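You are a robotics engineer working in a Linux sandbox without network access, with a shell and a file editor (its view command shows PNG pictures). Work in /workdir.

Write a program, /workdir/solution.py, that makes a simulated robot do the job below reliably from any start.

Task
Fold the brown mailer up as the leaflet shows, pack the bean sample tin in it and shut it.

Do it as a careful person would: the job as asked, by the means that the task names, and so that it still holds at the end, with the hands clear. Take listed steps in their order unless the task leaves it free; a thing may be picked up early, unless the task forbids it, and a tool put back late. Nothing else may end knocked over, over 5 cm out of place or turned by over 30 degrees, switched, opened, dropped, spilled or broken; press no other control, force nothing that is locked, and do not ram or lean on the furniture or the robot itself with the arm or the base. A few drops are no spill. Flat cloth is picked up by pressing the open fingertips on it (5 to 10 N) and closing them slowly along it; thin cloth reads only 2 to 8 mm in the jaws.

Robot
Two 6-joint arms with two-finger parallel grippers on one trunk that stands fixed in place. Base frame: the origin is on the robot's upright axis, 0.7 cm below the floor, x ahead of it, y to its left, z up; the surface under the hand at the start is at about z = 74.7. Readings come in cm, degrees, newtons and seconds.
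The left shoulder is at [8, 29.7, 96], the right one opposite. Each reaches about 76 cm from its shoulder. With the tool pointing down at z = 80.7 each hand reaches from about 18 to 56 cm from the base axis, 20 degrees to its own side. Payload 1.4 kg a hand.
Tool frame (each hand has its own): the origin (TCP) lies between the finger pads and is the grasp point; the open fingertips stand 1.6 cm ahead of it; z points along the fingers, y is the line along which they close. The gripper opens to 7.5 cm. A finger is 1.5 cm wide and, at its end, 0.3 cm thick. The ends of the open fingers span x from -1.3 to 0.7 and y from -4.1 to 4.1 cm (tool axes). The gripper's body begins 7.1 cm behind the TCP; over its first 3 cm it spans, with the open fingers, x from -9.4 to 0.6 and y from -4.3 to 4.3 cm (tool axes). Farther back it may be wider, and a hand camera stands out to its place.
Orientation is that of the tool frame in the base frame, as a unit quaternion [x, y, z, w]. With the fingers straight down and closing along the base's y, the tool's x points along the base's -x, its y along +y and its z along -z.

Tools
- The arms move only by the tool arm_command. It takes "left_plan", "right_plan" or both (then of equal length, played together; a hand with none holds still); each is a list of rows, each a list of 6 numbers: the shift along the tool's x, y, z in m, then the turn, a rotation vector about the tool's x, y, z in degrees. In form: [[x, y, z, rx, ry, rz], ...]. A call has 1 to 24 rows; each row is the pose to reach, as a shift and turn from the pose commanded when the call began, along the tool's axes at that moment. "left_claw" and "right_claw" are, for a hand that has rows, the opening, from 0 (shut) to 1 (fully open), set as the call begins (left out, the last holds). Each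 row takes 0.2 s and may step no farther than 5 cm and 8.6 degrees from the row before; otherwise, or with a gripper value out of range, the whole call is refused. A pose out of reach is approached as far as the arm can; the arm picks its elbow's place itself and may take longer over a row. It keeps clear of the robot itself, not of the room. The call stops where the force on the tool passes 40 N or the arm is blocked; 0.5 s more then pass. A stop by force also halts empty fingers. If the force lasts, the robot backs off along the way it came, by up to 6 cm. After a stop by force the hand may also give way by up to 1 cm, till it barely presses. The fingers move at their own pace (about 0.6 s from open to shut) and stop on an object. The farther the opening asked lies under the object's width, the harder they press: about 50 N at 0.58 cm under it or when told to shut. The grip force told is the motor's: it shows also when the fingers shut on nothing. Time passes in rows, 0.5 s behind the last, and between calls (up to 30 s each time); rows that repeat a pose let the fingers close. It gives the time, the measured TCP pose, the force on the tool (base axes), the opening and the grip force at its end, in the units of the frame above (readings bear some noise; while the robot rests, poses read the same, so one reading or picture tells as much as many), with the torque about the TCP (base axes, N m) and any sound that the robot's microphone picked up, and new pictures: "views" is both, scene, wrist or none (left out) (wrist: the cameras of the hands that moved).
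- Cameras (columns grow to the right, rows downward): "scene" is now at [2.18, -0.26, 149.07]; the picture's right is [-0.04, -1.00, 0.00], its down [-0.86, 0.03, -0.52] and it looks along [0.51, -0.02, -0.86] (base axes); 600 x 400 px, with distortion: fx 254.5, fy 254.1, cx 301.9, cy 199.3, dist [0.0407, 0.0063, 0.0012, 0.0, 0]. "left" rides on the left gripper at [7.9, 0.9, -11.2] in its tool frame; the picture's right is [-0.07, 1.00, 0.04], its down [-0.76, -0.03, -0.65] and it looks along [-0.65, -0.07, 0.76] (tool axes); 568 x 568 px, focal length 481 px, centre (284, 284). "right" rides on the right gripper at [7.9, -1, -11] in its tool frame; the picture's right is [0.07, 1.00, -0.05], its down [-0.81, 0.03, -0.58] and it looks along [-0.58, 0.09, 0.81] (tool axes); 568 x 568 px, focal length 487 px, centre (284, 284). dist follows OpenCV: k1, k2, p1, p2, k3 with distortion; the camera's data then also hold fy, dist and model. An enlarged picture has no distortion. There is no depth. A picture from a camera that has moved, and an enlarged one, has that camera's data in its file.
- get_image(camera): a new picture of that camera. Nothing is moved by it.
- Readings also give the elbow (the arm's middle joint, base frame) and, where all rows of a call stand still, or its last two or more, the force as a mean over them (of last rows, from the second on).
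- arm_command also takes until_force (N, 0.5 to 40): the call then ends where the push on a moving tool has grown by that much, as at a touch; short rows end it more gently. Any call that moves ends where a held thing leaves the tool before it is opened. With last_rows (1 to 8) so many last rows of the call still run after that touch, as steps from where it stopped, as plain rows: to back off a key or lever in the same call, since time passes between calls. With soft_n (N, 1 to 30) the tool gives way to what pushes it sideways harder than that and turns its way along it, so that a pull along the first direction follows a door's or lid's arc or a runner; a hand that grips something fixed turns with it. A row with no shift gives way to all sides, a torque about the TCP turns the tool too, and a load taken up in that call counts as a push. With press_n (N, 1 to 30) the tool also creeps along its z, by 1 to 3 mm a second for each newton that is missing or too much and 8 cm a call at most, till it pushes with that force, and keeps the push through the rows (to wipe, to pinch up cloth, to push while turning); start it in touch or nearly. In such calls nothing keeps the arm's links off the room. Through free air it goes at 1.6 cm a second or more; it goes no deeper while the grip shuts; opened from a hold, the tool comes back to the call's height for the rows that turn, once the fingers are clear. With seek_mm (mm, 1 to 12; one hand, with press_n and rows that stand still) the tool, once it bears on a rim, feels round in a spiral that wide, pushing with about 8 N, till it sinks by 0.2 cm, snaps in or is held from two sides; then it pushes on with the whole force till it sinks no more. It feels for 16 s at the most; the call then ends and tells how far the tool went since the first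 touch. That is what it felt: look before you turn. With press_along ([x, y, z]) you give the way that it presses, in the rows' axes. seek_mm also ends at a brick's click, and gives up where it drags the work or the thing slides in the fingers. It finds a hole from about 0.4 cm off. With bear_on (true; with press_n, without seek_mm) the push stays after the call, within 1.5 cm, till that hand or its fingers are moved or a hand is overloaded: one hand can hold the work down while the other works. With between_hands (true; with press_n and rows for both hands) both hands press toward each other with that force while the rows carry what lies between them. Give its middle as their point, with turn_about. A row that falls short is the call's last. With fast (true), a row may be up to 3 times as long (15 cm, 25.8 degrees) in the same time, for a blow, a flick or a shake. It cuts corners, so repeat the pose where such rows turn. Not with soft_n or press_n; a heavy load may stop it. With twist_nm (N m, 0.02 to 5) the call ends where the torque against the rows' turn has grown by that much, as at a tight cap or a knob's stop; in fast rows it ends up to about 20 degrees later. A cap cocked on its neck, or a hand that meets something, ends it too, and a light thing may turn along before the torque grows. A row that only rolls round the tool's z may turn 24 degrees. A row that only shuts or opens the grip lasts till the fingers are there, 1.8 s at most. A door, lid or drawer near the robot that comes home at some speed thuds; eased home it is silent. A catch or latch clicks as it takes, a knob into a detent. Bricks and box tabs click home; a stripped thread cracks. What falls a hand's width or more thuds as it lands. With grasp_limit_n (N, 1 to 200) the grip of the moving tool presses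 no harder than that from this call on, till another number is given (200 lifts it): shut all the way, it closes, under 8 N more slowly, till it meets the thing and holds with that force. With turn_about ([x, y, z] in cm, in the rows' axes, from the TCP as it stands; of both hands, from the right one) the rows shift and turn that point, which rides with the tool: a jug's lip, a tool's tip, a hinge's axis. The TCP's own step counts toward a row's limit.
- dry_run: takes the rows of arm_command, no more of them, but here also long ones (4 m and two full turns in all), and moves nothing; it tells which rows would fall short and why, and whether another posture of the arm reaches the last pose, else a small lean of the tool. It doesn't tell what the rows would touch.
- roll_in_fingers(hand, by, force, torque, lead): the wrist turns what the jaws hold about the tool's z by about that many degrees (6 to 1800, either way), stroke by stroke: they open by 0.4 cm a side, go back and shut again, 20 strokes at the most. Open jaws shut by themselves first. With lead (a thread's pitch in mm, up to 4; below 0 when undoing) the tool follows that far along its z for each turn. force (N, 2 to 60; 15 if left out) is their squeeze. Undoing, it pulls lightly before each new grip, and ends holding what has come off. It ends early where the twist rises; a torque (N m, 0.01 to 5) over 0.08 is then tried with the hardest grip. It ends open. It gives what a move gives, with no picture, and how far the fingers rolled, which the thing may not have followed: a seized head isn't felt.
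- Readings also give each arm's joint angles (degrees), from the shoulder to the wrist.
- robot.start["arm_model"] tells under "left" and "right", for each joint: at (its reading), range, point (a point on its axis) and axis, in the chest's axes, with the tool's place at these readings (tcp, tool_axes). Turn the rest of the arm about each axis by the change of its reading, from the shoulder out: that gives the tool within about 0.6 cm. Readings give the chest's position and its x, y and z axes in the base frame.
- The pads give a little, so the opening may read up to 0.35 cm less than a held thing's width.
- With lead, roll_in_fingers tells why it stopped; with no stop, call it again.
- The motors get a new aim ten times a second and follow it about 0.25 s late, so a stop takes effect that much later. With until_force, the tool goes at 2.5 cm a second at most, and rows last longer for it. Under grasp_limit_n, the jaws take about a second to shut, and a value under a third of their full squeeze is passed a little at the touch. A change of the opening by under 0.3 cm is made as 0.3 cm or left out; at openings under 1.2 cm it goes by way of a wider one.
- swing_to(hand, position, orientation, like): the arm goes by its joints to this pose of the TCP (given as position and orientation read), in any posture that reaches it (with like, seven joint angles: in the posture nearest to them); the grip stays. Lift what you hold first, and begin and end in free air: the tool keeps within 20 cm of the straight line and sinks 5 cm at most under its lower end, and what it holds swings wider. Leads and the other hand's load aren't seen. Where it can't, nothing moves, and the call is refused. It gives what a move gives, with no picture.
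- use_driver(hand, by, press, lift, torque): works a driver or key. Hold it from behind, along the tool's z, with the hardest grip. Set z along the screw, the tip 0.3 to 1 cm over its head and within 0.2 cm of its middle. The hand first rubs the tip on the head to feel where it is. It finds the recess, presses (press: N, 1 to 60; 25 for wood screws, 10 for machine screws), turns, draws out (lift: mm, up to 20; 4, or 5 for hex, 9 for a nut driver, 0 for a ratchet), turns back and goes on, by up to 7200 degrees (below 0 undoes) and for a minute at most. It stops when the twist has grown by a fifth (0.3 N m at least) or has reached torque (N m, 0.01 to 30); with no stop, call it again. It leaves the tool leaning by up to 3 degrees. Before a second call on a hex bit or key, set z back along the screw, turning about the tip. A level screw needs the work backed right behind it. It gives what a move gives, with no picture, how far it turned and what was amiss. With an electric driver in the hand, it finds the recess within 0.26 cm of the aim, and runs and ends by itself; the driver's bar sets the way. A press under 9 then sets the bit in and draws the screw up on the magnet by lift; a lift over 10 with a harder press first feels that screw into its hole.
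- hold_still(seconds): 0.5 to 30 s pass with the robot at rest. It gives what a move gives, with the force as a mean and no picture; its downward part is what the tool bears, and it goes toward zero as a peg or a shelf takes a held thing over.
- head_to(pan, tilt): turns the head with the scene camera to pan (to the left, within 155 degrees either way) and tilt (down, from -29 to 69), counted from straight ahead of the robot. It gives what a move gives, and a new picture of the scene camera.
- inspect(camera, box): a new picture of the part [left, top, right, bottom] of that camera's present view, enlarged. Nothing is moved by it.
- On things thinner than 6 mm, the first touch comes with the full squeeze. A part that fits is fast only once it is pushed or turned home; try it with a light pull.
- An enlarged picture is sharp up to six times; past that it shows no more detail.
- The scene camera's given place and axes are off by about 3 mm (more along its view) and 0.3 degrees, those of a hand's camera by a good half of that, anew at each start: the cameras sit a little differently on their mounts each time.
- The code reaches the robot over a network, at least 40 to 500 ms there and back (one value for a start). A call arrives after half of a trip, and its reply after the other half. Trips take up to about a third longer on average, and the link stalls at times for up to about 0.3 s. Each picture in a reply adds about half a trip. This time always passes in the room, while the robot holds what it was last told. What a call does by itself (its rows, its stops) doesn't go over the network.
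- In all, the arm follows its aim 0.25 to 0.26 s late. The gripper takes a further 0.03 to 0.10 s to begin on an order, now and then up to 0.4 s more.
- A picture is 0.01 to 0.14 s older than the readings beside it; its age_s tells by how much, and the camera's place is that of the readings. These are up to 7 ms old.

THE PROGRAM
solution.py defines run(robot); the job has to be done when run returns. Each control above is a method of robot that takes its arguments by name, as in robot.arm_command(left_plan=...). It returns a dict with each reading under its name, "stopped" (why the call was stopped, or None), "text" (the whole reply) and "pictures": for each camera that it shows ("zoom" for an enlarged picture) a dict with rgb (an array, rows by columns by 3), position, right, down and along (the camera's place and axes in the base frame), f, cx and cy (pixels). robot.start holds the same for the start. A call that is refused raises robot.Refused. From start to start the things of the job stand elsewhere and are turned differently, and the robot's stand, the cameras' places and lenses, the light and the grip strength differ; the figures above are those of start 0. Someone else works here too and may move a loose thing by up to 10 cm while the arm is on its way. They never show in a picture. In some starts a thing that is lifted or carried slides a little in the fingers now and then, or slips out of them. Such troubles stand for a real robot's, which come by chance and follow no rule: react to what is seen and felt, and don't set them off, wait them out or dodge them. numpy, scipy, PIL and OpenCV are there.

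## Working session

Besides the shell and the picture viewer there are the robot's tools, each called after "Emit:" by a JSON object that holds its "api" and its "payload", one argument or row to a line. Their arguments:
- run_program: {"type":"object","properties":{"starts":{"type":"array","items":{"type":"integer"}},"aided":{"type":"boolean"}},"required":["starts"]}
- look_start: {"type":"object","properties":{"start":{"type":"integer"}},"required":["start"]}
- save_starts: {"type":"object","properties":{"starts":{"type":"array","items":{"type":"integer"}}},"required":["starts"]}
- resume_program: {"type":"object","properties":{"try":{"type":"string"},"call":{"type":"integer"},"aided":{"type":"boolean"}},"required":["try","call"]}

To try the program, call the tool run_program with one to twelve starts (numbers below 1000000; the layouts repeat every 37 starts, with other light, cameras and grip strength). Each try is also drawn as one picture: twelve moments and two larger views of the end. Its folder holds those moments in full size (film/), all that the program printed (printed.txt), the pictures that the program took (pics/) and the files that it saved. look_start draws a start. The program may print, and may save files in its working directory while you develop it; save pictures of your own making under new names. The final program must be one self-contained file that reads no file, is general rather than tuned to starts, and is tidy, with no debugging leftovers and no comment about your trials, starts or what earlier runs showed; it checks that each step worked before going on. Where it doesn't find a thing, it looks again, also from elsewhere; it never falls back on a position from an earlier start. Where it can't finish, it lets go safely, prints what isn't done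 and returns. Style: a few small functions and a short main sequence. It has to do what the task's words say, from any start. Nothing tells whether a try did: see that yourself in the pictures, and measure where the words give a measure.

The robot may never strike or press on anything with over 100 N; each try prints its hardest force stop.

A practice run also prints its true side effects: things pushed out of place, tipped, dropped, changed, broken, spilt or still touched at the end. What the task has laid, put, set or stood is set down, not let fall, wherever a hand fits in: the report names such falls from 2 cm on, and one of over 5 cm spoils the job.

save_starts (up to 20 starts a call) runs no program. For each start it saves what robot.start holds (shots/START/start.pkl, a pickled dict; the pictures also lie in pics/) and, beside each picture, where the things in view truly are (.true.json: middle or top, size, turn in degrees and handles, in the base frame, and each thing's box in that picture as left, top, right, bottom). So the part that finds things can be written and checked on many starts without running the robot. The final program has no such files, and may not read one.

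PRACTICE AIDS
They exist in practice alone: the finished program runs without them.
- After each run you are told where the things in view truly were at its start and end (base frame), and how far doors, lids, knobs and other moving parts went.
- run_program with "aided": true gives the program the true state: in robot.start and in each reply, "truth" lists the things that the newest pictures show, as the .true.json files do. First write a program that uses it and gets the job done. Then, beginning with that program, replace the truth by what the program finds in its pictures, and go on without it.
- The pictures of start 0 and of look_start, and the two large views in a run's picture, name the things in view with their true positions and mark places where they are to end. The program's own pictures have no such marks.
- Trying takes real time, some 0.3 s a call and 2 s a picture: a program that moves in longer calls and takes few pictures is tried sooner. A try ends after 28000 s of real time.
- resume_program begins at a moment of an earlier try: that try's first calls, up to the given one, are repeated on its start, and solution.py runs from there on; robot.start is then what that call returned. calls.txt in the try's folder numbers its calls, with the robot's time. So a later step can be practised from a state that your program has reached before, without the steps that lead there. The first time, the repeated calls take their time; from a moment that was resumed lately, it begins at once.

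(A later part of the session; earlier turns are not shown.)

```bash
cd /workdir && cat m1_geom.py m2_motion.py m3_model.py
```

```text
"""Fold the brown mailer as its leaflet shows, pack the bean sample tin and shut it.

Lengths are in cm, angles in degrees, forces in N. A hand's position is that of its fingertips.
The mailer's own axes: U to its right, V towards its lid, Z up, from the table under its middle.
"""
import re
from collections import namedtuple
from itertools import product

import cv2
import numpy as np
from scipy.ndimage import map_coordinates
from scipy.optimize import least_squares
from scipy.spatial import ConvexHull
from scipy.spatial.distance import cdist
from scipy.spatial.transform import Rotation

U, V, Z = np.eye(3)
NIL, NOTHING = np.zeros(3), np.zeros((0, 4))
Pose = namedtuple('Pose', 'p R force', defaults=[NIL])


class Failed(Exception):
    """A step could not be done."""


# ---------------------------------------------------------------- geometry

def sin(a):
    return np.sin(np.radians(a))


def cos(a):
    return np.cos(np.radians(a))


def atan(y, x):
    return np.degrees(np.arctan2(y, x))


def norm(v):
    return np.linalg.norm(v, axis=-1)


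def unit(v):
    return np.asarray(v, float) / norm(v)[..., None]


def turn(vector):
    return cv2.Rodrigues(np.radians(np.asarray(vector, float)))[0]


def turn_of(R):
    return Rotation.from_matrix(R).as_rotvec(degrees=True)


def axes(z, x):
    """The orientation with this z axis whose x axis is nearest to x."""
    z = unit(z)
    y = unit(np.cross(z, x))
    return np.column_stack([np.cross(y, z), y, z])


def between(a, b, count):
    """So many even steps from pose a to pose b, without a itself."""
    swing = turn_of(a.R.T @ b.R)
    return [Pose(a.p + k * (b.p - a.p), a.R @ turn(k * swing), a.force + k * (b.force - a.force))
            for k in np.arange(1, count + 1) / count]


def step_count(a, b, shift, angle):
    return int(max(norm(b.p - a.p) / shift, norm(turn_of(a.R.T @ b.R)) / angle, norm(b.force - a.force) / 4)) + 1


# ---------------------------------------------------------------- the arms

UPPER_ARM, FOREARM, WRIST, ELBOW_BEND = 26.4, 25.22, 7.39, 14.1
TOOL = np.array([4.4, 0, 18.4])
TCP_TO_TIP = 1.6
MOUNT_FRONT, MOUNT_TOP, MOUNT_SHADOW = 15.5, 89.3, 22
JOINT_LOW = np.array([-148, -88, 2, -88, 2, -118])
JOINT_HIGH = np.array([173, 118, 175, 88, 178, 118])


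def shoulder(side):
    return np.array([6, 30 * side, 96.])


def inverse(side, p, R):
    """Joint angles for a pose, and how far they are from the nearest limit."""
    d = p - R @ TOOL - shoulder(side)
    heading = atan(d[1], d[0])
    out, across, _ = turn(heading * Z).T
    pitch = atan(R[:, 2] @ out, R[2, 2]) % 360
    yaw = np.degrees(np.arcsin(np.clip(R[:, 2] @ across, -1, 1)))
    r, h = d @ out - 2 - WRIST * sin(pitch), d[2] - WRIST * cos(pitch)
    fold = (r * r + h * h - UPPER_ARM ** 2 - FOREARM ** 2) / (2 * UPPER_ARM * FOREARM)
    elbow = np.degrees(np.arccos(np.clip(fold, -1, 1)))
    lift = atan(r, h) - atan(FOREARM * sin(elbow), UPPER_ARM + FOREARM * cos(elbow))
    x = cos(pitch) * out - sin(pitch) * Z
    q = np.array([-side * heading, lift, elbow + ELBOW_BEND, pitch - lift - elbow - ELBOW_BEND,
                  90 + side * yaw, side * atan(x @ R[:, 1], x @ R[:, 0])])
    return q, min(*(q - JOINT_LOW), *(JOINT_HIGH - q), 5 * (UPPER_ARM + FOREARM - np.hypot(r, h)))


def forward(side, q):
    """Position and orientation at these joint angles, with the joints' places and axes."""
    out, across, _ = turn(-side * q[0] * Z).T
    pitch = q[1:4].sum()
    slopes = np.array([90, q[1], q[1] + q[2] - ELBOW_BEND, pitch, pitch + 90])[:, None]
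    links = sin(slopes) * out + cos(slopes) * Z
    places = shoulder(side) + np.cumsum([NIL, *links[:4] * [[2], [UPPER_ARM], [FOREARM], [WRIST]], NIL], 0)
    R = np.column_stack([links[4], across, links[3]]) @ turn(side * (90 - q[4]) * U) @ turn(-side * q[5] * Z)
    return (places[-1] + R @ TOOL, R, places,
            np.array([-side * Z, across, across, across, -side * links[4], -side * R[:, 2]]))


def hand_balls(gap):
    """Balls (x, y, z, radius) that make up a gripper and its camera, in the hand's axes."""
    finger = [(0, .15, .5, .5), (0, .3, 1.5, .6), (-1.3, .3, 1.5, .6), *((x, .45, 3, .75) for x in (-.1, -1.5, -2.8)),
              *((x, 1, 5, 1.1) for x in (-.5, -2.5, -4.6)), *((x, 1.4, 7, 1.5) for x in (-.8, -3.2, -5.6, -8))]
    return np.array([(x, s * (gap / 2 + y), -back, r) for s in (1, -1) for x, y, back, r in finger]
                    + [(x, y, -9.1, 1.9) for x in (-1, -4.4, -7.8) for y in (-3, 0, 3)]
                    + [(-4.4, 0, -back, 3.1) for back in (12, 15, 18.4)]
                    + [(1, 0, -13.5, 1.3), (4, 0, -13.5, 1.3), (7.9, 0, -12.7, 2.5)])


SHUT_HAND = hand_balls(0)


def arm_balls(side, q, gap):
    p, R, places, spins = forward(side, q)
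    hand = SHUT_HAND.copy()
    hand[:26, 1] += np.sign(hand[:26, 1]) * gap / 2
    hand[:, :3] = p + hand[:, :3] @ R.T
    limb = [*np.linspace(places[2], places[3], 6), places[4] + 5.5 * side * spins[4]]
    return np.vstack([hand, np.column_stack([limb, [6.5, 5, 4.5, 4.5, 4.5, 4.5, 3.8]])])


def ball_gap(some, others):
    return (cdist(some[:, :3], others[:, :3]) - some[:, 3:] - others[:, 3]).min(initial=99)



def mount_gap(balls):
    x, _, z, r = balls.T
    return min(np.hypot(np.maximum(x - MOUNT_FRONT, 0), np.maximum(z - MOUNT_TOP, 0)) - r) - 1.5

STIFFNESS = np.radians([80, 80, 80, 10, 10, 10]) * 100
FRICTION = np.array([.42, 1.65, 1.0, 1.4, 1.1, 1.0])
PLAY, FLEX = np.array([.16, .1, 0, .15, .22, .33]), .06
USUAL_ERRORS = -.45 * np.isin(np.arange(24), (8, 9))
ERROR_SPREAD = np.repeat([2.5, 2.5, .3, .3, .6, .2, .15, .2], 3)
MID_JOINTS = np.array([25, 35, 75, 65, 90, 0])


class Arm:
    """One soft arm: where it truly is, and what to command so that it gets to a pose."""

    def __init__(self, name, side, reading):
        self.name, self.side = name, side
        self.errors, self.friction, self.sag = USUAL_ERRORS, FRICTION, np.zeros(6)
        self.load, self.views, self.unsure = NOTHING, [], False
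        self.take(reading)
        self.command = self.read
        self.goal = self.pose()

    def take(self, reading):
        R = Rotation.from_quat(reading[self.name + '_orientation']).as_matrix()
        self.read = Pose(reading[self.name + '_position'] + TCP_TO_TIP * R[:, 2], R)
        self.gap = reading[self.name + '_finger_gap']
        self.q = inverse(self.side, *self.read[:2])[0]

    def dead_band(self, q):
        return self.friction * [1, np.clip(.6 + .65 * sin(q[1]), .5, 1.3), 1, 1, 1, 1]

    def lag(self):
        return inverse(self.side, *self.command[:2])[0] - self.q + self.sag

    def link_angles(self):
        free = np.clip(self.lag(), -FRICTION, FRICTION)
        return self.q - PLAY * free / FRICTION - FLEX * (self.lag() - free)

    def corrected(self, q, errors):
        """The true pose at these angles; errors are joint zeros, joint gains, the shoulder's shift and tilt."""
        p, R = forward(self.side, q + errors[:6] + errors[6:12] * (q - MID_JOINTS) / 50)[:2]
        tilt = turn(errors[15:18])
        return Pose(tilt @ (p - shoulder(self.side)) + shoulder(self.side) + errors[12:15], tilt @ R)

    def pose(self):
        return self.corrected(self.link_angles(), self.errors)

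    def angles_for(self, pose):
        back, root = turn(-self.errors[15:18]), shoulder(self.side)
        q, margin = inverse(self.side, back @ (pose.p - self.errors[12:15] - root) + root, back @ pose.R)
        return q - self.errors[:6] - self.errors[6:12] * (q - MID_JOINTS) / 50, margin

    def balls(self, pose, gap=None):
        load = np.column_stack([pose.p + self.load[:, :3] @ pose.R.T, self.load[:, 3]])
        return np.vstack([arm_balls(self.side, inverse(self.side, *pose[:2])[0], self.gap if gap is None else gap), load])

    def body(self):
        """The arm's balls where it is and where it is told to be."""
        return np.vstack([self.balls(self.pose()), self.balls(self.command)])

    def learn_friction(self, rests):
        """Fit each joint's friction and sag to how far it trailed its command at these rests."""
        bands = np.array([self.dead_band(q) * np.sign(lag) * (abs(lag) > .4 * self.dead_band(q)) for q, lag in rests])
        lags = np.array([lag for _, lag in rests]) * (bands != 0)
        terms = [np.column_stack([band, band != 0]) for band in bands.T]
        scale, bias = np.transpose([np.linalg.solve(A.T @ A + np.eye(2), A.T @ extra)
                                    for A, extra in zip(terms, (lags - bands).T)])
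        self.friction, self.sag = self.friction * (1 + scale), self.sag - bias

    def strain(self, q, force):
        p, _, places, spins = forward(self.side, q)
        return np.cross(spins, p - places) @ force / STIFFNESS

    def commands(self, path):
        """Poses to command along a path: each joint leads by its friction and by the force wanted."""
        last, way, found = None, np.zeros(6), []
        for pose in path:
            q = self.angles_for(pose)[0]
            strain = self.strain(q, pose.force)
            q = q + FLEX * strain
            way, last = way if last is None else np.clip(.7 * way + (q - last) / .08, -1, 1), q
            lead = way * self.dead_band(q) + strain
            found.append(Pose(*forward(self.side, q + lead + PLAY * np.clip(lead / FRICTION, -1, 1) - self.sag)[:2],
                              pose.force))
        return found

    def rows(self, commands):
        p, R, _ = self.command
        return [[*((R.T @ (c.p - TCP_TO_TIP * c.R[:, 2] - p) + TCP_TO_TIP * Z) / 100).tolist(),
                 *turn_of(R.T @ c.R).tolist()] for c in commands]


def in_rows(aims):
    """The aims for one or both arms after the first, with steps between them no longer than a row may be."""
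    rows = aims[:1]
    for aim in aims[1:]:
        count = max(step_count(a, b, 4.6, 8.4) for a, b in zip(rows[-1], aim))
        rows += zip(*(between(a, b, count) for a, b in zip(rows[-1], aim)))
    return rows[1:]


class Rig:
    """The robot with both arms."""

    def __init__(self, robot):
        self.robot = robot
        self.arms = self.left, self.right = Arm('left', 1, robot.start), Arm('right', -1, robot.start)
        self.reply, self.clicks = robot.start, 0

    def take(self, reply):
        self.reply = reply
        self.clicks += sum(line.count('click') for line in reply['text'].split('\n') if 'heard' in line)
        for arm in self.arms:
            arm.take(reply)
        return reply

    def move(self, ways, step=2.5, gap=None, **options):
        """Lead each arm of ways through its poses, in step with the other. False if they were stopped."""
        paths = {arm: [arm.goal if arm.goal.force.any() else arm.pose()] for arm in ways}
        for k in range(max(map(len, ways.values()))):
            goals = {arm: way[min(k, len(way) - 1)] for arm, way in ways.items()}
            count = max(step_count(paths[arm][-1], goals[arm], step, 2 + 1.5 * step) for arm in ways)
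            for arm in ways:
                paths[arm] += between(paths[arm][-1], goals[arm], count)
                arm.goal = goals[arm]
        for path in paths.values():
            path.insert(-1, between(*path[-2:], 4)[2])
        aims = list(zip(*(arm.commands(paths[arm])[1:] for arm in ways)))
        if gap is not None:
            options[next(iter(ways)).name + '_claw'] = min(1., gap / 7.5)
        while aims:
            aims = in_rows([[arm.command for arm in ways]] + aims)
            if self.send(dict(zip(ways, zip(*aims[:24]))), options):
                aims = aims[24:]
            elif (slip := re.search(r'row (\d+).*left the tool', self.reply['text'])) and not any(len(arm.load) for arm in ways):
                aims = aims[int(slip[1]) - 1:]
            else:
                return False
        return True

    def send(self, commands, options):
        plans = {arm.name + '_plan': arm.rows(poses) for arm, poses in commands.items()}
        reply = self.take(self.robot.arm_command(**plans, **options))
        done = not reply['stopped'] and 'out of reach' not in reply['text']
        for arm, poses in commands.items():
            arm.command, arm.unsure = poses[-1] if done else arm.read, arm.unsure or not done
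        return done

    def swing(self, arm, pose):
        """Go to a pose in free air by the joints; after it the commanded pose is known for sure."""
        self.take(self.robot.swing_to(hand=arm.name, position=(pose.p - TCP_TO_TIP * pose.R[:, 2]).tolist(),
                                      orientation=Rotation.from_matrix(pose.R).as_quat().tolist()))
        arm.command, arm.goal, arm.unsure = pose, arm.pose(), False


# ---------------------------------------------------------------- the mailer

TABLE_GUESS = 74.2
TIN, LABEL = (12.5, 5.5, 3.4), (4.4, 7.5)
CARD = .3
HALF_WIDTH, HALF_DEPTH, WALL = 10.85, 6.65, 6.25
Panel = namedtuple('Panel', 'parent hinge out corners')


def make_panels():
    """Each panel of the flat blank: its parent, a point of its crease, the way it extends, its corners."""
    def both(half):
        return half + [(-u, v) for u, v in half[::-1]]

    ear = [(10.5, 6.95), (16.3, 6.95), (16.65, 7.3), (16.65, 11.15), (14.2, 12.48), (10.5, 12.73)]
    table = {
        'base': (None, NIL, NIL, both([(10.85, -6.65), (10.85, 6.65)])),
        'front': ('base', 6.65, -V, both([(.4, -11.93), (.85, -12.28), (1.05, -12.9), (10.5, -12.9), (10.5, -6.65)])),
        'back': ('base', 6.65, V, both([(10.5, 6.65), (10.5, 12.9)])),
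        'lid': ('back', 12.9, V, both([(9.7, 12.9), (9.7, 25.85)])),
        'tuck': ('lid', 25.85, V, both([(9.25, 25.85), (9.25, 29.3), (9.08, 30.2), (8.58, 30.93), (7.85, 31.43),
                                        (6.95, 31.6)]))}
    for side, s in (('right ', 1), ('left ', -1)):
        for name, (parent, crease, corners) in {
            'outer': ('base', 10.85, [(10.85, -6.65), (11.3, -6.8), (17.1, -6.8), (17.1, 6.8), (11.3, 6.8),
                                      (10.85, 6.65)]),
            'top': (side + 'outer', 17.1, [(17.1, -6.4), (17.8, -6.4), (17.8, 6.4), (17.1, 6.4)]),
            'inner': (side + 'top', 17.8, [(u, v) for v, u in both([(6.4, 17.8), (6.08, 23.85), (4.75, 23.85),
                                                                    (4.5, 24.15), (2.45, 24.15), (2.2, 23.85)])]),
            'back ear': ('back', 10.5, ear),
            'front ear': ('front', 10.5, [(u, -v) for u, v in ear]),
            'wing': ('lid', 9.7, [(9.7, 13.2), (10.6, 13.36), (11.5, 13.85), (12.4, 14.62), (13.3, 15.72),
                                  (14.2, 17.1), (15.05, 18.7), (15.05, 23.35), (9.7, 25.25)])}.items():
            table[side + name] = (parent, crease, s * U, [(s * u, v) for u, v in corners])
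    return {name: Panel(parent, crease * out + CARD / 2 * Z, out, np.array([(u, v, CARD / 2) for u, v in corners]))
            for name, (parent, crease, out, corners) in table.items()}


def rim_points(corners):
    return np.vstack([np.linspace(a, b, int(norm(b - a)) + 1, endpoint=False)
                      for a, b in zip(corners, np.roll(corners, -1, 0))])


def cover(corners):
    """Points spread over a panel and along its rim."""
    inside = [(u, v, CARD / 2) for u, v in product(np.arange(-24, 32, 1.2), repeat=2)
              if cv2.pointPolygonTest(np.float32(corners[:, :2]), (u, v), True) > .5]
    return np.array([*rim_points(corners), *inside])


PANELS = make_panels()
COVER = {name: cover(panel.corners) for name, panel in PANELS.items()}


def family(name):
    """A panel and all that hangs on it."""
    return [name] + [kin for child in PANELS if PANELS[child].parent == name for kin in family(child)]


RIMS = {name: ConvexHull(np.vstack([PANELS[kin].corners[:, :2] for kin in family(name)])).equations for name in PANELS}


class Mailer:
    """Where the mailer lies (x, y, the table's z, yaw) and how far each crease is folded."""

    def __init__(self, place, folds=None):
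        self.place, self.folds = np.array(place, float), dict(folds or dict.fromkeys(PANELS, 0.))

    def world(self, points):
        return self.place[:3] + points @ turn(self.place[3] * Z).T

    def local(self, points):
        return (points - self.place[:3]) @ turn(self.place[3] * Z)

    def hand(self, pose):
        R = turn(self.place[3] * Z)
        return Pose(self.world(pose.p), R @ pose.R, R @ pose.force)

    def folded(self, name, points):
        """Where points of a panel of the flat blank are now, in the mailer's axes."""
        while name != 'base':
            panel = PANELS[name]
            points = panel.hinge + (points - panel.hinge) @ turn(self.folds[name] * np.cross(panel.out, Z)).T
            name = panel.parent
        return points

    def frames(self):
        """How each panel is turned and shifted from its place in the flat blank."""
        found = {'base': (np.eye(3), NIL)}
        for name, (parent, hinge, out, _) in list(PANELS.items())[1:]:
            R, t = found[parent]
            turned = R @ turn(self.folds[name] * (out[1] * U - out[0] * V))
            found[name] = turned, t + (R - turned) @ hinge
        return map(np.array, zip(*found.values()))

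    def bent(self, name, angle):
        return Mailer(self.place, {**self.folds, name: angle})

    def ways(self, name):
        """The way a panel extends now, and the way it goes when it is folded further."""
        root, out, up = self.folded(name, np.array([NIL, PANELS[name].out, Z]))
        return out - root, up - root

    def angle_of(self, name, point):
        """How far a panel would have to be folded to pass through this point."""
        out, up = self.bent(name, 0).ways(name)
        arm = point - self.folded(name, PANELS[name].hinge)
        return (atan(arm @ up, arm @ out) + 90) % 360 - 90

    def swept(self, name, top):
        return np.vstack([self.bent(name, angle).balls(family(name)) for angle in np.arange(top, self.folds[name], -12)])

    def balls(self, names=PANELS):
        points = np.vstack([self.folded(name, COVER[name]) for name in names])
        points = self.world(points[points[:, 2] > CARD])
        return np.column_stack([points, np.full(len(points), CARD)])


    def footprint(self):
        points = self.world(np.vstack([self.folded(name, COVER[name][::2]) for name in PANELS]) * (U + V) + TIN[2] / 2 * Z)
        return np.column_stack([points, np.full(len(points), CARD)])


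def tin_balls(place):
    if place is None:
        return NOTHING
    points = np.array(list(product(np.linspace(-4.8, 4.8, 5), (-1.3, 1.3), [TIN[2] / 2])))
    return np.column_stack([place[:3] + points @ turn(place[3] * Z).T, np.full(len(points), 2.)])
```

```bash
cd /workdir && cat m5_bench.py m6_skills.py
```

```text
# ---------------------------------------------------------------- the bench

PARKED = np.array([-60, -15, 95, 72, 90, 0])


class Bench(Rig):
    """The robot with all that it knows of the table, the leaflet, the mailer and the tin."""

    def __init__(self, robot):
        super().__init__(robot)
        self.mailer = Mailer([0, 0, TABLE_GUESS, 0])
        self.tin = self.station = self.edge = self.wide = self.holder = self.grip = self.held = None
        self.fence, self.locked, self.tops = NOTHING, set(), {}
        self.random = np.random.default_rng(0)

    def inland(self, points):
        """How far points lie from the table's edge."""
        return (points @ self.edge[0] - self.edge[1]).min(-1)

    def things(self):
        return np.vstack([self.fence, tin_balls(self.tin), self.mailer.balls()])

    def other(self, arm):
        return self.left if arm is self.right else self.right

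    def room(self, arm, pose, things, touching=False):
        """The least distance of the arm from these things, the robot's mount and the table."""
        balls = arm.balls(pose)
        _, _, z, r = balls.T
        return min(ball_gap(balls, things), mount_gap(balls), (z - r)[r > 1.2 * touching].min() - self.mailer.place[2])

    def route(self, arm, goal):
        """A way through free air, even in the joints, with detours as far as they are needed."""
        other = self.other(arm)
        things = np.vstack([self.things(), other.body() + [0, 0, 0, 2]])
        ends = np.array([arm.link_angles(), arm.angles_for(goal)[0]])
        rooms = [min(3, self.room(arm, pose, things) - .3) for pose in (arm.pose(), goal)]
        for attempt in range(600):
            detour = self.random.normal(size=(2, 6)) * [1, 1, 1, 1, .6, 1] + [0, -1, 0, 0, 0, 0]
            knots = np.linspace(*ends, 4) + np.pad(detour, ((1, 1), (0, 0))) * min(attempt / 5, 25)
            knots[1:3] = np.clip(knots[1:3], JOINT_LOW + [8, 8, 40, 8, 8, 8], JOINT_HIGH - 8)
            way = [arm.corrected(q, arm.errors) for a, b in zip(knots, knots[1:])
                   for q in np.linspace(a, b, int(max(abs(b - a) / [3, 3, 3, 5, 5, 6])) + 2)[1:]]
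            if all(arm.angles_for(pose)[1] > 0 and self.room(arm, pose, things) >
                   min(3, *(r + norm(pose.p - end.p) / 6 for r, end in zip(rooms, (way[0], goal)))) for pose in way):
                return way
        raise Failed(f'the {arm.name} hand finds no free way')

    def travel(self, arm, goal, gap=None, **options):
        if gap is not None and abs(gap - arm.gap) > .3:
            self.move({arm: [arm.goal]}, gap=gap)
        if not self.move({arm: self.route(arm, goal)}, step=4.4, **options):
            raise Failed(f'the {arm.name} hand was stopped on its way')

    def park(self, *arms):
        for arm in arms:
            if max(abs(arm.q - PARKED)) > 6:
                self.travel(arm, arm.corrected(PARKED, arm.errors))
            if arm.unsure:
                self.swing(arm, Pose(*forward(arm.side, PARKED)[:2]))

    def look_wide(self, pan=12, tilt=56):
        self.wide = self.take(self.robot.head_to(pan=pan, tilt=tilt))['pictures']['scene']
        return self.wide

    def look_close(self, point, width):
        half = np.array([width / 2, width / 3])
        middle = np.clip(project(self.wide, point), half, [600, 400] - half)
        box = np.r_[middle - half, middle + half].astype(int).tolist()
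        self.seen = self.robot.inspect(camera='scene', box=box)
        return self.seen['pictures']['zoom']


GAZES = (12, 56), (-15, 56), (35, 58), (10, 45)


def find_blank(bench, height_spread=.001):
    for gaze in GAZES:
        place = spot_blank(bench.look_wide(*gaze), bench.mailer.place[2])
        if place is not None:
            place, support = fit_blank(bench.look_close(Mailer(place).world(6 * V), 240), place, height_spread)
            if support > 120:
                bench.mailer = Mailer(place)
                return
    raise Failed('the flat mailer was not found')


def survey(bench):
    """Find the blank, the table's edge, the leaflet and the tin."""
    bench.move({arm: [Pose(*forward(arm.side, q)[:2]) for q in np.linspace(arm.q, [arm.q[0], *PARKED[1:]], 4)]
                for arm in bench.arms}, step=4)
    bench.park(*bench.arms)
    find_blank(bench, 1.5)
    bench.edge, bench.fence = map_table(bench.wide, bench.mailer)
    find_tin(bench)


def find_tin(bench):
    for gaze in GAZES:
        place = spot_tin(bench.look_wide(*gaze), bench.mailer.place[2])
        bench.tin = None if place is None else fit_tin(bench.look_close(place[:3] + TIN[2] * Z, 102), place)
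        if bench.tin is not None:
            return
    raise Failed('the tin was not found')


def viewpoints(bench, arm, count):
    """Poses, as unlike each other as can be, from which the hand's camera sees corners of the blank."""
    things, found = bench.things(), []
    for _ in range(1500):
        lean, tilt, roll, distance = bench.random.uniform([-5, -10, -110, 25], [35, 50, 110, 32])
        R = turn(-lean * V) @ turn(-arm.side * tilt * U) @ axes(-Z, -U) @ turn(roll * Z)
        corner = bench.mailer.world(bench.random.choice([[17, -8, 0], [17, 8, 0], [12, 14, 0], [10, 25, 0]])
                                    * [bench.random.choice([-1, 1]), 1, 1])
        pose = Pose(corner - R @ ([7.9, 0, -12.7] + distance * unit([-.4, 0, 1])), R)
        q, margin = arm.angles_for(pose)
        if margin > 10 and bench.inland(corner) > 5 and corner[0] > 26 and bench.room(arm, pose, things) > 4:
            found.append((q / [15, 20, 25, 25, 20, 50], pose))
    chosen = [min(found, key=lambda view: norm(view[0] - np.mean([q for q, _ in found], 0)))]
    while len(chosen) < count:
        chosen.append(max(found, key=lambda view: min(norm(view[0] - q) for q, _ in chosen)))
    return [pose for _, pose in chosen[:1] + sorted(chosen[1:], key=lambda view: view[0][5])]


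def calibrate(bench, arm, count):
    """Learn how the arm truly stands at its readings, from its camera's pictures of the flat blank."""
    rests = []
    for pose in viewpoints(bench, arm, count):
        bench.travel(arm, pose)
        bench.take(bench.robot.hold_still(seconds=.5))
        rests.append((arm.q, arm.lag()))
        arm.views.append(take_view(arm, bench.mailer, bench.robot.get_image(camera=arm.name)['pictures'][arm.name]))
    arm.learn_friction(rests)
    agreeing = fit_arm(arm)
    print('  calibrated', arm.name, agreeing, len(arm.views))
    bench.park(arm)
    return agreeing

# ---------------------------------------------------------------- handling card

def tip(point, z, x=-V, force=NIL):
    return Pose(np.array(point, float), axes(z, x), np.array(force, float))


def slant(right, front=0):
    """The way the fingers point when the hand leans so far to the right and to the front."""
    return unit([-sin(right) * cos(front), sin(front), -cos(right) * cos(front)])


def shifted(pose, by, force=NIL):
    return Pose(pose.p + by, pose.R, np.array(force, float))


def reach(bench, arm, pose, gap=0):
    bench.travel(arm, bench.mailer.hand(pose), gap)


def bracing(grip, pose):
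    """The holding hand's pose that takes up half of the other hand's sideways push."""
    return grip._replace(force=grip.force - .55 * pose.force * (U + V))


def stroke(bench, arm, poses, step=1., **options):
    """Lead a hand through poses that are given in the mailer's axes."""
    ways = {arm: poses}
    if bench.grip is not None:
        ways[bench.other(arm)] = [bench.grip if bench.held == 'ears' else bracing(bench.grip, pose) for pose in poses]
    if not bench.move({arm: list(map(bench.mailer.hand, way)) for arm, way in ways.items()}, step, **options):
        raise Failed(f'the {arm.name} hand was stopped')


def withdraw(bench, arm, *shifts):
    """Stop pushing, and go by these shifts along the mailer's axes."""
    now = Pose(bench.mailer.local(arm.pose().p), turn(-bench.mailer.place[3] * Z) @ arm.pose().R)
    stroke(bench, arm, [shifted(now, by) for by in np.cumsum([NIL, *shifts], 0)], 1.5)


def first_good(options, ease):
    """The first of these options whose ease reaches 1, or else the best one."""
    tried = []
    for option in options:
        tried.append((ease(option), option))
        if tried[-1][0] >= 1:
            break
    return max(tried, key=lambda pair: pair[0])[1]


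def leeway(bench, arm, way):
    """How freely the arm can be led through these poses: 1 is ample, 0 is at a limit."""
    return min(min(inverse(arm.side, *c[:2])[1] / 7, mount_gap(arm.balls(c)) / 1.5)
               for c in arm.commands(list(map(bench.mailer.hand, way))))


def hold(bench, arm, spots, way, force, swept=NOTHING):
    """Press the card down at one of these spots, clear of the other hand's way."""
    other, hand = bench.other(arm), bench.mailer.hand
    hardest = max(way, key=lambda pose: norm(pose.force[:2]))
    way = list(map(hand, way))
    passing = np.vstack([other.balls(pose, 2) for pose in (way + other.commands(way))[::-1 - len(way) // 6]]) + [0, 0, 0, 1]
    things = np.vstack([bench.things(), swept, passing])

    def ease(grip):
        commands = arm.commands([hand(grip), hand(bracing(grip, hardest))])
        margin = min(arm.angles_for(hand(grip))[1], *(inverse(arm.side, *c[:2])[1] for c in commands)) / 4 - 1
        if margin < 0 or bench.inland(hand(grip).p) < 1.5 or max(norm(c.p - hand(grip).p) for c in commands) > 13.5:
            return -9
        balls = np.vstack([arm.balls(c) for c in commands])
        room = min(1, margin, bench.room(arm, hand(grip), things, True), ball_gap(balls, passing), mount_gap(balls))
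        return room - 4 * (1 + grip.force[2] / force)
    grip = first_good((tip((*spot, CARD)[:3], slant(-arm.side * right, front), turn(roll * Z) @ -V, -force * share * Z)
                       for share, spot, right, front, roll in
                       product((1, .8, .65), spots, (15, 30, 45), (10, 25, -10, 40), (0, 30, -30, 60, -60, 90, -90))), ease)
    print('  hold', grip.p[:2], grip.R[:, 2], grip.R[:, 0], round(grip.force[2]), round(ease(grip), 1))
    if ease(grip) < -4:
        raise Failed(f'the {arm.name} hand finds no hold')
    bear_down(bench, arm, grip)


def bear_down(bench, arm, grip):
    reach(bench, arm, shifted(grip, 2.5 * Z))
    stroke(bench, arm, [shifted(grip, NIL), grip])
    bench.holder, bench.grip = arm, grip


def let_go(bench, upright=False):
    arm, grip, pinched = bench.holder, bench.grip, bench.held == 'front'
    bench.holder = bench.grip = bench.held = None
    if pinched:
        bench.mailer.folds['front'] = 90 if upright or 'front' in bench.locked else 48
        grip = front_grip(arm, max(60, bench.mailer.folds['front']))
        stroke(bench, arm, [shifted(grip, NIL, -6 * Z)])
        stroke(bench, arm, [shifted(grip, NIL)], gap=4)
    withdraw(bench, arm, -3.5 * pinched * grip.R[:, 2], 3 * Z)


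Edge = namedtuple('Edge', 'panel spot R push bend')


def prying(mailer, edge, angle, extra=0):
    bend = edge.bend * min(1, angle / 18) + extra
    return pushing(mailer, edge.panel, angle, (*edge.spot, 0), edge.R, bend, edge.push)


def pry(bench, arm, edge, top):
    """Butt the fingertips against a panel's free edge and carry it up by friction. Gives the angle reached."""
    mailer, out = bench.mailer, PANELS[edge.panel].out
    start = prying(mailer, edge, 0)
    seat = Z if bench.inland(mailer.world(start.p)) > 0 else Z / 8
    reach(bench, arm, shifted(start, 1.8 * out + 3 * Z))
    stroke(bench, arm, [shifted(start, off * out, -down * seat - inward * out) for off, down, inward in
                        ((1.2, 0, 0), (1.2, 4, 0), (.1, 4, 7), (.1, 8, 3), (.1, 6, edge.push), (0, 0, edge.push))], .7)
    reached, extra = -9, 1
    while extra < 8:
        finger = mailer.local(arm.pose().p)
        angle = mailer.angle_of(edge.panel, finger)
        miss = (finger - prying(mailer, edge, angle).p) @ out
        print('%.0f' % angle, end=' ')
        if abs(miss) > 1.5:
            break
        reached, extra = angle, extra + .5 * (angle < reached + 1)
        if reached > top:
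            break
        stroke(bench, arm, [prying(mailer, edge, max(angle, 0) + 4, extra)], .15)
    withdraw(bench, arm, (3 + 6 * (1 - cos(min(reached, 90)))) * out)
    note(bench, 'pried')
    return reached


def pushing(mailer, name, angle, point, R, force, inward=0):
    """The pose that pushes on this point of a panel when that is folded so far."""
    mailer = mailer.bent(name, angle)
    along, up = mailer.ways(name)
    return Pose(mailer.folded(name, np.array(point, float)), R, force * up - inward * along)


def touching(mailer, name, spot, R, force=0):
    """The pose at which the shut fingers, with their tips over this spot of a panel's face, just touch it."""
    frame = mailer.folded(name, np.array([spot, NIL, U, V, -Z if spot[2] else Z]))
    point, ways = frame[0], frame[2:] - frame[1]
    balls = SHUT_HAND[:, :3] @ (ways @ R).T + (*spot[:2], 0)
    aside = (balls[:, :2] @ RIMS[name][:, :2].T + RIMS[name][:, 2]).max(1, initial=0)
    over = aside < SHUT_HAND[:, 3]
    off = max(balls[over, 2] + np.sqrt(SHUT_HAND[over, 3] ** 2 - aside[over] ** 2))
    return Pose(point - off * ways[2], R, force * ways[2]), off


def cheapest_path(costs, steps):
    """One choice from each row of costs, such that they are least together with the steps between them."""
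    total, links = costs[0], []
    for row in costs[1:]:
        links.append((total + steps).argmin(1))
        total = (total + steps).min(1) + row
    path = [total.argmin()]
    for link in links[::-1]:
        path.insert(0, link[path[0]])
    return path


def plan_fold(bench, arm, name, spot, states, forces):
    """Poses that push on a spot of a panel through these states of the mailer, with the hand clear of all else."""
    hands = np.array([axes(slant(-arm.side * out, front), -V + Z) @ turn(roll * Z) for out, front, roll in
                      product(range(-15, 76, 15), range(-15, 61, 15), range(-120, 121, 20))])

    def cost(state, R, things):
        pose, off = touching(state, name, spot, R)
        margin = arm.angles_for(state.hand(pose))[1]
        if margin < 6 or off > 5 or pose.p[2] < .2:
            return 99
        return off + max(0, 18 - margin) / 5 + 2 * max(0, 2 - bench.room(arm, state.hand(pose), things, True))
    costs, other = [], bench.other(arm)
    for state in states:
        things = np.vstack([bench.fence, tin_balls(bench.tin), state.balls(set(PANELS) - set(family(name))), other.body()])
        costs.append([cost(state, R, things) for R in hands])
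    path = cheapest_path(np.array(costs), 4 * np.expm1(3 - np.einsum('aij,bij->ab', hands, hands)))
    print('  plan', name, np.array([row[k] for row, k in zip(costs, path)]), [(k // 78 * 15 - 15, k // 13 % 6 * 15 - 15, k % 13 * 20 - 120) for k in map(int, path[::len(path) // 2 - 1 or 1])])
    return [touching(state, name, spot, hands[k], force)[0] for state, k, force in zip(states, path, forces)]


Sweep = namedtuple('Sweep', 'name angles way')


def plan_sweep(bench, arm, name, spot, top, force, by=None, give=None):
    """Plan to fold a crease to the top angle by a spot of its panel, or of the one named, while others give way."""
    mailer, rest = bench.mailer, bench.mailer.folds[name]
    radius = (spot - PANELS[name].hinge) @ PANELS[name].out
    way = np.sign(top - rest)
    angles = np.linspace(rest - way * (4 + 60 / radius), top, int(abs(top - rest) / 14) + 3)
    loads = np.clip(way * (angles - rest) / (12 + .8 * max(0, rest)), 0, 1)
    states = [mailer.bent(name, angle) for angle in angles]
    for state, load, (kin, stiffness) in ((*pair, item) for pair in zip(states, loads) for item in (give or {}).items()):
        p, _, push = touching(state, by or name, spot, np.eye(3), force * load)[0]
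        lever = state.folded(by or name, np.array(spot)) - state.folded(kin, PANELS[kin].hinge)
        state.folds[kin] += np.cross(lever, push) @ np.cross(*state.ways(kin)) / stiffness
    return Sweep(name, angles, plan_fold(bench, arm, by or name, spot, states, force * loads))


def sweep(bench, arm, plan, rest):
    """Push a panel as planned, let it spring back to its rest, and draw the fingers off it."""
    name, angles, way = plan
    reach(bench, arm, shifted(way[0], -7 * way[0].R[:, 2]))
    stroke(bench, arm, way[:1], 1.5)
    follow(bench, arm, way[1:] + way[-1:])
    note(bench, 'top', arm)
    back = way[max(0, np.argmin(abs(angles - rest)) - 1):]
    stroke(bench, arm, eased(back[:0:-1]) + [shifted(back[0], -off * back[0].R[:, 2]) for off in (0, 7)], 1.5)
    bench.mailer.folds[name] = rest


def eased(way):
    return [pose._replace(force=pose.force / 2) for pose in way]


def follow(bench, arm, way, watched=U + V + Z):
    """Go through poses one by one, and push harder or softer wherever the fingers trail or run ahead."""
    extra = NIL
    for pose in way:
        arm.goal = arm.pose()._replace(force=arm.goal.force)
        stroke(bench, arm, [shifted(pose, NIL, pose.force + extra)], .7)
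        miss = (pose.p - bench.mailer.local(arm.pose().p)) * watched
        extra = np.clip(extra + .9 * np.clip(miss, -1.2, 1.2), -3.5, 3.5)
        trace(bench, arm, extra)
        if norm(miss) > 2.8:
            raise Failed(f'the {arm.name} hand strayed from its way')
```

```bash
cd /workdir && cat m7_steps.py m8_shut.py
```

```text
# ---------------------------------------------------------------- front wall and back wall

def settled(angle):
    """Where a crease comes to rest after it was folded so far."""
    return .55 * angle - 3


def overfold(bench, name, usual):
    """How far to fold a crease so that it rests square: as usual, or by as much more as it fell short before."""
    bench.tops[name] = min(176, bench.tops[name] + (89 - bench.mailer.folds[name]) / .6 * (bench.mailer.folds[name] > 65)
                           if name in bench.tops else usual)
    return bench.tops[name]


def wedge(bench, arm, entry, way):
    """Slide the leaning fingers under a lifted flap as far as its root, and lift what it hangs on."""
    reach(bench, arm, shifted(entry, 2 * Z - .5 * U))
    stroke(bench, arm, [shifted(entry, NIL, -Z), shifted(between(entry, way[0], 5)[1], NIL, 3 * U - Z),
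                        shifted(way[0], NIL, 4 * U - Z)], .7)
    note(bench, 'under', arm)
    follow(bench, arm, [shifted(pose, NIL, pose.force + (1 + .5 * pose.force[2]) * U) for pose in way[1:]], V + Z)
    note(bench, 'lifted', arm)


def lift_ear(bench):
    edge = Edge('left front ear', (-16.65, -9.3), axes(slant(0, 5), -V), 7, 1.5)
    hold(bench, bench.right, product((2, 4, 6), (-2, 0, 2)), [prying(bench.mailer, edge, a) for a in range(0, 70, 10)], 24)
    bench.mailer.folds[edge.panel] = settled(pry(bench, bench.left, edge, 55))


def lift_front(bench):
    R = turn(-10 * Z) @ axes(slant(-54, 3), -V)
    way = [pushing(bench.mailer, 'front', a, (-9.6, -11.3, -min(.5, a / 20)), turn(-.5 * min(a, 56) * U) @ R, 7 * min(1, a / 14))
           for a in (*range(0, 65, 8), 64)]
    hold(bench, bench.right, product((0, 2), (0, 2)), way, 24, bench.mailer.swept('front', 75))
    wedge(bench, bench.left, shifted(way[0], -7.5 * U), way)
    stroke(bench, bench.left, eased(way[:2:-1]) + [shifted(way[2], NIL), shifted(way[2], -8 * U)])
    bench.mailer.folds['front'] = settled(70)


def front_grip(arm, angle, lean=20):
    """The pose that pinches the front wall and holds it at this angle, and the mailer down by it."""
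    R = turn((90 - angle) * U)
    return Pose(R @ [(lean / 9 - 9) * arm.side, 0, 3] - HALF_DEPTH * V, R @ axes(slant(-lean * arm.side), -arm.side * U), -16 * Z)


def to_front(bench, arm, lean):
    """The way to the front wall, as it leans: above it, with the open fingers round it, and pinching it."""
    rest = bench.mailer.folds['front']
    angle = np.clip(rest + 18, 60, 90)
    grip = shifted(front_grip(arm, angle, lean), NIL)
    around = shifted(grip, max(0, WALL * sin(angle - rest) - 1.3) * turn((90 - angle) * U) @ -V)
    return [shifted(around, -3.5 * grip.R[:, 2] + 2 * Z + V), shifted(around, -3.5 * grip.R[:, 2]), around, grip]


def take_front(bench, arm, lean=20):
    above, *down, grip = to_front(bench, arm, lean)
    reach(bench, arm, above, 5)
    stroke(bench, arm, down)
    note(bench, 'around', arm)
    stroke(bench, arm, [grip] * 5, gap=0, grasp_limit_n=200)
    note(bench, 'pinched %.2f' % arm.gap, arm)
    if not .1 < arm.gap < .6:
        raise Failed('the front wall is not in the fingers')


def tipped(pose, pivot, by, force=NIL):
    return Pose(pivot + (pose.p - pivot) @ turn(by).T, turn(by) @ pose.R, turn(by) @ force)


def crease_back(bench):
    """Hold the back wall flat and tilt the base up by the front wall, so that afterwards the lid stays lifted."""
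    def tilting(lean):
        return [tipped(front_grip(arm, 60 - tilt / 2.2, lean), HALF_DEPTH * V, -tilt * U, min(2.4, tilt / 5) * Z)
                for tilt in range(0, 85, 12)]
    mailer, arm = bench.mailer, bench.left
    lean = first_good((30, 38, 22, 45, 14), lambda lean: leeway(bench, arm, to_front(bench, arm, lean) + tilting(lean)))
    way = tilting(lean)
    card = Pose(np.vstack([mailer.folded(name, COVER[name]) for name in set(PANELS) - set(family('back'))]), np.eye(3))
    swept = np.vstack([mailer.world(tipped(card, HALF_DEPTH * V, -tilt * U).p) for tilt in (50, 70, 88)])
    hold(bench, bench.right, product((6, 8.5), (9, 10)), way, 18, np.insert(swept, 3, CARD, 1))
    take_front(bench, arm, lean)
    follow(bench, arm, way[1:])
    note(bench, 'top', arm)
    stroke(bench, arm, [shifted(pose, NIL) for pose in way[:2:-1]], 2)
    let_go(bench)
    mailer.folds['back'] = 33
    withdraw(bench, bench.right, 8 * Z + 6 * U)
    bench.park(bench.right)
    stroke(bench, arm, [shifted(pose, NIL) for pose in way[2::-1]], 2)
    stroke(bench, arm, [shifted(front_grip(arm, angle, lean), NIL, -8 * Z) for angle in (60, 75, 90, 75, 60)])
    stroke(bench, arm, way[:1], gap=4)
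    withdraw(bench, arm, -3.5 * way[0].R[:, 2], 3 * Z + V)
    mailer.folds['front'] = settled(90)


def raise_back(bench):
    arm = bench.right if bench.mailer.place[1] < 2 or bench.inland(bench.mailer.world(15 * U)) < 2.5 else bench.left
    plan = plan_sweep(bench, arm, 'back', (-12 * arm.side, 19.5, 0), 138, 2.7, 'lid', {'lid': 2.5})
    hold(bench, bench.other(arm), [(u * arm.side, 0) for u in (15, 16.5, 19)], plan.way, 26, bench.mailer.swept('back', 155))
    sweep(bench, arm, plan, 72)


# ---------------------------------------------------------------- ears and side walls

def pinch_front(bench, arm):
    """Hold the front wall upright, and the mailer down by it."""
    take_front(bench, arm)
    stroke(bench, arm, [front_grip(arm, 90)])
    bench.holder, bench.grip, bench.held, bench.mailer.folds['front'] = arm, front_grip(arm, 90), 'front', 90
    note(bench, 'upright', arm)


def fold_ear(bench, arm, wall):
    name, spot = f'{arm.name} {wall} ear', (-14.5 * arm.side, 9.1 if wall == 'back' else -9.6, 0)
    sweep(bench, arm, plan_sweep(bench, arm, name, spot, overfold(bench, name, 165), 2.2, give={'back': .9} if wall == 'back' else None), 88)


def hold_ears(bench):
    """Lay the fingers' slanted edges in the notch between the left ears, and so hold both long walls upright."""
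    arm, mailer, R = bench.left, bench.mailer, turn(-10 * Z) @ axes(slant(-36, 12), U)
    def bearing(back, spot, force):
        return Pose(mailer.bent('back', back).folded('left back ear', np.array([*spot, CARD / 2])) - 1.5 * V - R @ [-3.1, 0, -3.2],
                    R, force - force[2] / 6 * U)
    way = [bearing(back, (-13.7, 12.5), -push * Z) for back, push in zip(np.linspace(mailer.folds['back'], 92, 4), (3, 5, 7, 9))]
    grip = bearing(92, (-15.45, 11.8), -22 * Z)
    reach(bench, arm, shifted(way[0], 3.5 * Z - 3 * V - 2 * U), 1.2)
    bench.grip = front_grip(bench.holder, 93)
    stroke(bench, arm, [shifted(way[0], 1.2 * Z)])
    for pose in way + [shifted(grip, -.5 * V, 1.5 * U - 4.5 * V - 9 * Z), grip]:
        stroke(bench, arm, [pose], .5)
        note(bench, 'notch', arm)
    let_go(bench, True)
    bench.holder, bench.grip, bench.held = arm, grip, 'ears'
    mailer.folds.update(front=90, back=90)
    note(bench, 'alone', arm)


def lean_lid(bench):
    """Bend the lid back a little, so that its wings are out of the inner walls' way."""
    sweep(bench, bench.right, plan_sweep(bench, bench.right, 'lid', (1, 24.5, CARD), -22, 2.4), -9)


def raise_side(bench, arm):
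    """Tip the mailer up by its front wall, put the fingers under the side's flap, and fold that up."""
    s, mailer, holder, (outer, _, inner) = -arm.side, bench.mailer, bench.holder, family(arm.name + ' outer')
    R, level, before = axes(slant(52 * s, 15), -V), front_grip(holder, 90), holder.pose().p
    way = [touching(mailer.bent(outer, wall).bent(inner, mailer.folds[inner] + 14), inner, (21 * s, -2, 0), R, 1.7)[0]
           for wall in np.linspace(12, 90, 8)]
    reach(bench, arm, shifted(way[0], 6 * s * U + Z))
    bench.grip = shifted(tipped(level, level.p, -8 * s * V), 2.5 * Z, Z)
    stroke(bench, arm, [shifted(way[0], 6 * s * U), shifted(way[0], NIL)], .7)
    note(bench, 'under', arm)
    for bench.grip in shifted(level, NIL, -2 * Z), level:
        stroke(bench, arm, way[:1], .7)
    mailer.place[:2] += (holder.pose().p - before)[:2]
    note(bench, 'lowered', arm)
    bench.grip = front_grip(holder, 82)
    follow(bench, arm, way[1:])
    note(bench, 'top', arm)
    stroke(bench, arm, [shifted(pose, NIL) for pose in way[:1:-1]] + [shifted(way[1], 5 * s * U)], 1.5)
    mailer.folds.update({outer: settled(90), 'front': 82})


STRADDLE = 4.2


def straddling(mailer, arm, folds, lean, force):
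    """The pose with one finger on the inner wall, near its crease, and the other finger outside."""
    s, names = -arm.side, family(arm.name + ' outer')
    state = Mailer(mailer.place, {**mailer.folds, **dict(zip(names, folds))})
    finger = state.folded(names[2], np.array([19.7 * s, -2, -.1]))
    return tip(finger + STRADDLE / 2 * (s * cos(lean) * U - sin(lean) * Z), slant(lean * s, 24), -V,
               force * state.ways(names[2])[1])


def roll_side(bench, arm):
    """Stand the outer wall up, roll the inner wall over the ears, and squeeze the two together."""
    s, mailer, names = -arm.side, bench.mailer, family(arm.name + ' outer')
    rest, strip, flap = (mailer.folds[name] for name in names)
    way = [straddling(mailer, arm, (wall, strip + 2, flap), 50, np.interp(wall, [rest, 90], [0, 2.5]))
           for wall in np.linspace(max(26, rest - 12), 90, 7)]
    over = [shifted(straddling(mailer, arm, (90, top, flap + 10), lean, 0), NIL, -force * (s * cos(dip) * U + sin(dip) * Z))
            for top, lean, dip, force in ((8, 50, 22, 5), (22, 48, 36, 8), (45, 45, 56, 8.5), (70, 38, 74, 9), (92, 28, 85, 9.5))]
    down = tip((9.8 * s, -1.3, 2), slant(0, 26), -V, -3 * Z)
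    reach(bench, arm, shifted(way[0], 6 * s * U), STRADDLE)
    stroke(bench, arm, way[:1])
    follow(bench, arm, way[1:] + way[-1:])
    note(bench, 'up', arm)
    if bench.held == 'front':
        bench.grip = front_grip(bench.holder, 91)
    for pose in over:
        stroke(bench, arm, [pose], .3)
        note(bench, 'over', arm)
        if norm(mailer.local(arm.pose().p) - pose.p) > 2.3:
            raise Failed('the finger slid off the inner wall')
    for _ in range(3):
        stroke(bench, arm, [down], .4, gap=3.6, grasp_limit_n=200)
        note(bench, 'down %.2f' % arm.gap, arm)
        stroke(bench, arm, [shifted(down, .7 * s * U)] * 4, gap=0)
        note(bench, 'shut %.2f' % arm.gap, arm)
        if .55 < arm.gap < 1.1:
            break
    stroke(bench, arm, [shifted(down, .7 * s * U)] * 2, gap=2.8)
    withdraw(bench, arm, -7 * down.R[:, 2])
    note(bench, 'off', arm)
    mailer.folds.update(dict.fromkeys(names, 90))


def seat_side(bench, arm):
    pose = tip((-10.4 * arm.side, 0, WALL + CARD), slant(0, 10), -arm.side * U)
    reach(bench, arm, shifted(pose, 2.5 * Z))
    stroke(bench, arm, [shifted(pose, .3 * Z), shifted(pose, NIL, -22 * Z)])
    note(bench, 'seat', arm)
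    withdraw(bench, arm, 3 * Z)


# ---------------------------------------------------------------- the tin

def tin_grip(bench):
    """The ease with which the right hand can take the tin, its lean, and its pose."""
    things = np.vstack([bench.fence, bench.mailer.balls()])

    def option(tilt, lean, flip):
        pose = Pose(bench.tin[:3] + (1 + abs(tilt) / 40) * Z,
                    turn((bench.tin[3] + flip) * Z) @ turn(tilt * U) @ axes(slant(lean), U))
        margin = min(bench.right.angles_for(shifted(pose, up * Z))[1] for up in (0, 6))
        return min(margin / 8, ball_gap(bench.right.balls(pose, 7.5), things) / 1.5), lean, pose
    return first_good((option(*each) for each in product((0, 8, -8, 15, -15), (15, 8, 22), (0, 180))), lambda found: found[0])


def take_tin(bench, arm, take):
    bench.travel(arm, shifted(take, 6 * Z), 7.5)
    pic = bench.robot.get_image(camera=arm.name)['pictures'][arm.name]
    seen = fit_tin(true_picture(arm, pic), bench.tin)
    print('  tin', bench.tin, seen)
    if seen is None or norm(seen[:2] - bench.tin[:2]) > .9 or abs(sin(seen[3] - bench.tin[3])) > .15:
        raise Failed('the tin is not where it was')
    take = shifted(take, (seen - bench.tin)[:3] * .7)
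    if not (bench.move({arm: [take]}, 1.) and bench.move({arm: [take] * 8}, gap=0, grasp_limit_n=45)
            and abs(arm.gap - TIN[1]) < .5):
        raise Failed('the tin is not in the fingers')
    balls, bench.tin = tin_balls(bench.tin), None
    arm.load = np.column_stack([(balls[:, :3] - take.p) @ take.R, balls[:, 3]])
    if not bench.move({arm: [shifted(take, 6 * Z)]}, 1.):
        raise Failed('the tin slipped')


def pack_tin(bench):
    arm, (ease, lean, take) = bench.right, tin_grip(bench)
    if ease < .7:
        return slide_tin(bench, bench.mailer.footprint() + [0, 0, 0, 3])
    put = Pose(np.array([-1, 0, 1.6]), turn(7 * U) @ axes(slant(lean), U))
    take_tin(bench, arm, take)
    reach(bench, arm, shifted(put, 8 * Z - V), None)
    stroke(bench, arm, [shifted(put, .7 * Z)])
    stroke(bench, arm, [shifted(put, NIL, -4 * Z)], .3)
    note(bench, 'put %.2f' % arm.gap, arm)
    arm.load = NOTHING
    stroke(bench, arm, [put] * 4, gap=6.3)
    stroke(bench, arm, [shifted(put, 8 * Z - V)], 1.5)


# ---------------------------------------------------------------- shutting

def fold_wing(bench, arm):
    s = -arm.side
    plan = plan_sweep(bench, arm, arm.name + ' wing', (13.9 * s, 18.6, 0), overfold(bench, arm.name + ' wing', 166), 3.5, give={'lid': 3.5})
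    hold(bench, bench.other(arm), [(u * s, -.5, CARD + TIN[2]) for u in (-2, -4)], plan.way, 20,
         bench.mailer.swept(plan.name, 166))
    sweep(bench, arm, plan, 88)


def hold_ridge(bench):
    bear_down(bench, bench.left, tip((-10.6, 1, WALL + CARD), slant(-35, 10), -V, -25 * Z))
    note(bench, 'ridge', bench.left)


def lower_lid(bench):
    hold_ridge(bench)
    sweep(bench, bench.right, plan_sweep(bench, bench.right, 'lid', (-1, 24.5, 0), 86, 2.4), 48)


def tuck_in(bench):
    """Fold the tuck flap round the front wall's edge, lift the lid by it, and lead it in behind the wall."""
    arm, mailer = bench.right, bench.mailer
    rest, tuck = mailer.folds['lid'], mailer.folds['tuck']
    path = [(rest - 8, tuck, 0, 0), (rest, tuck, 0, 0), (rest / 2 + 43, tuck, 1.5, 0), (87 - tuck / 9, tuck + 10, 4, 0)]
    path += [row for row in ((87, 35, 5.5, 0), (85, 58, 6, 0), (81, 75, 6, -1)) if row[1] > tuck + 15]
    path += [(76, 85, 5.5, -1.5), (69, 94, 5, -1.5), (59, 104, 4.5, -1.5), (54, 118, 4.5, -1), (60, 122, 4.5, 1),
             (67, 120, 4.5, 2.5)]
    states = [mailer.bent('lid', lid).bent('tuck', tuck) for lid, tuck, _, _ in path]
    hold_ridge(bench)
    way = plan_fold(bench, arm, 'tuck', (-3, 30.4, 0), states, [push for _, _, push, _ in path])
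    way = [shifted(pose, NIL, pose.force + row[3] * state.ways('tuck')[0]) for pose, state, row in zip(way, states, path)]
    reach(bench, arm, shifted(way[0], -3 * way[0].R[:, 2]))
    stroke(bench, arm, way[:4], .6)
    follow(bench, arm, way[4:], V + Z)
    withdraw(bench, arm, 1.5 * Z - V, Z - 2 * V)
    mailer.folds.update(lid=75, tuck=99)


def press_lid(bench):
    way = [pushing(bench.mailer, 'lid', a, (0, 22.5, 0), axes(slant(20, 10), -V), 0)
           for a in (bench.mailer.folds['lid'] - 10, bench.mailer.folds['lid'], 90)]
    reach(bench, bench.right, way[0])
    stroke(bench, bench.right, [way[1], shifted(way[2], NIL, -16 * Z)], .5)
    note(bench, 'pressed', bench.right)
    withdraw(bench, bench.right, 4 * Z)
    bench.mailer.folds.update(lid=90, tuck=90)
```

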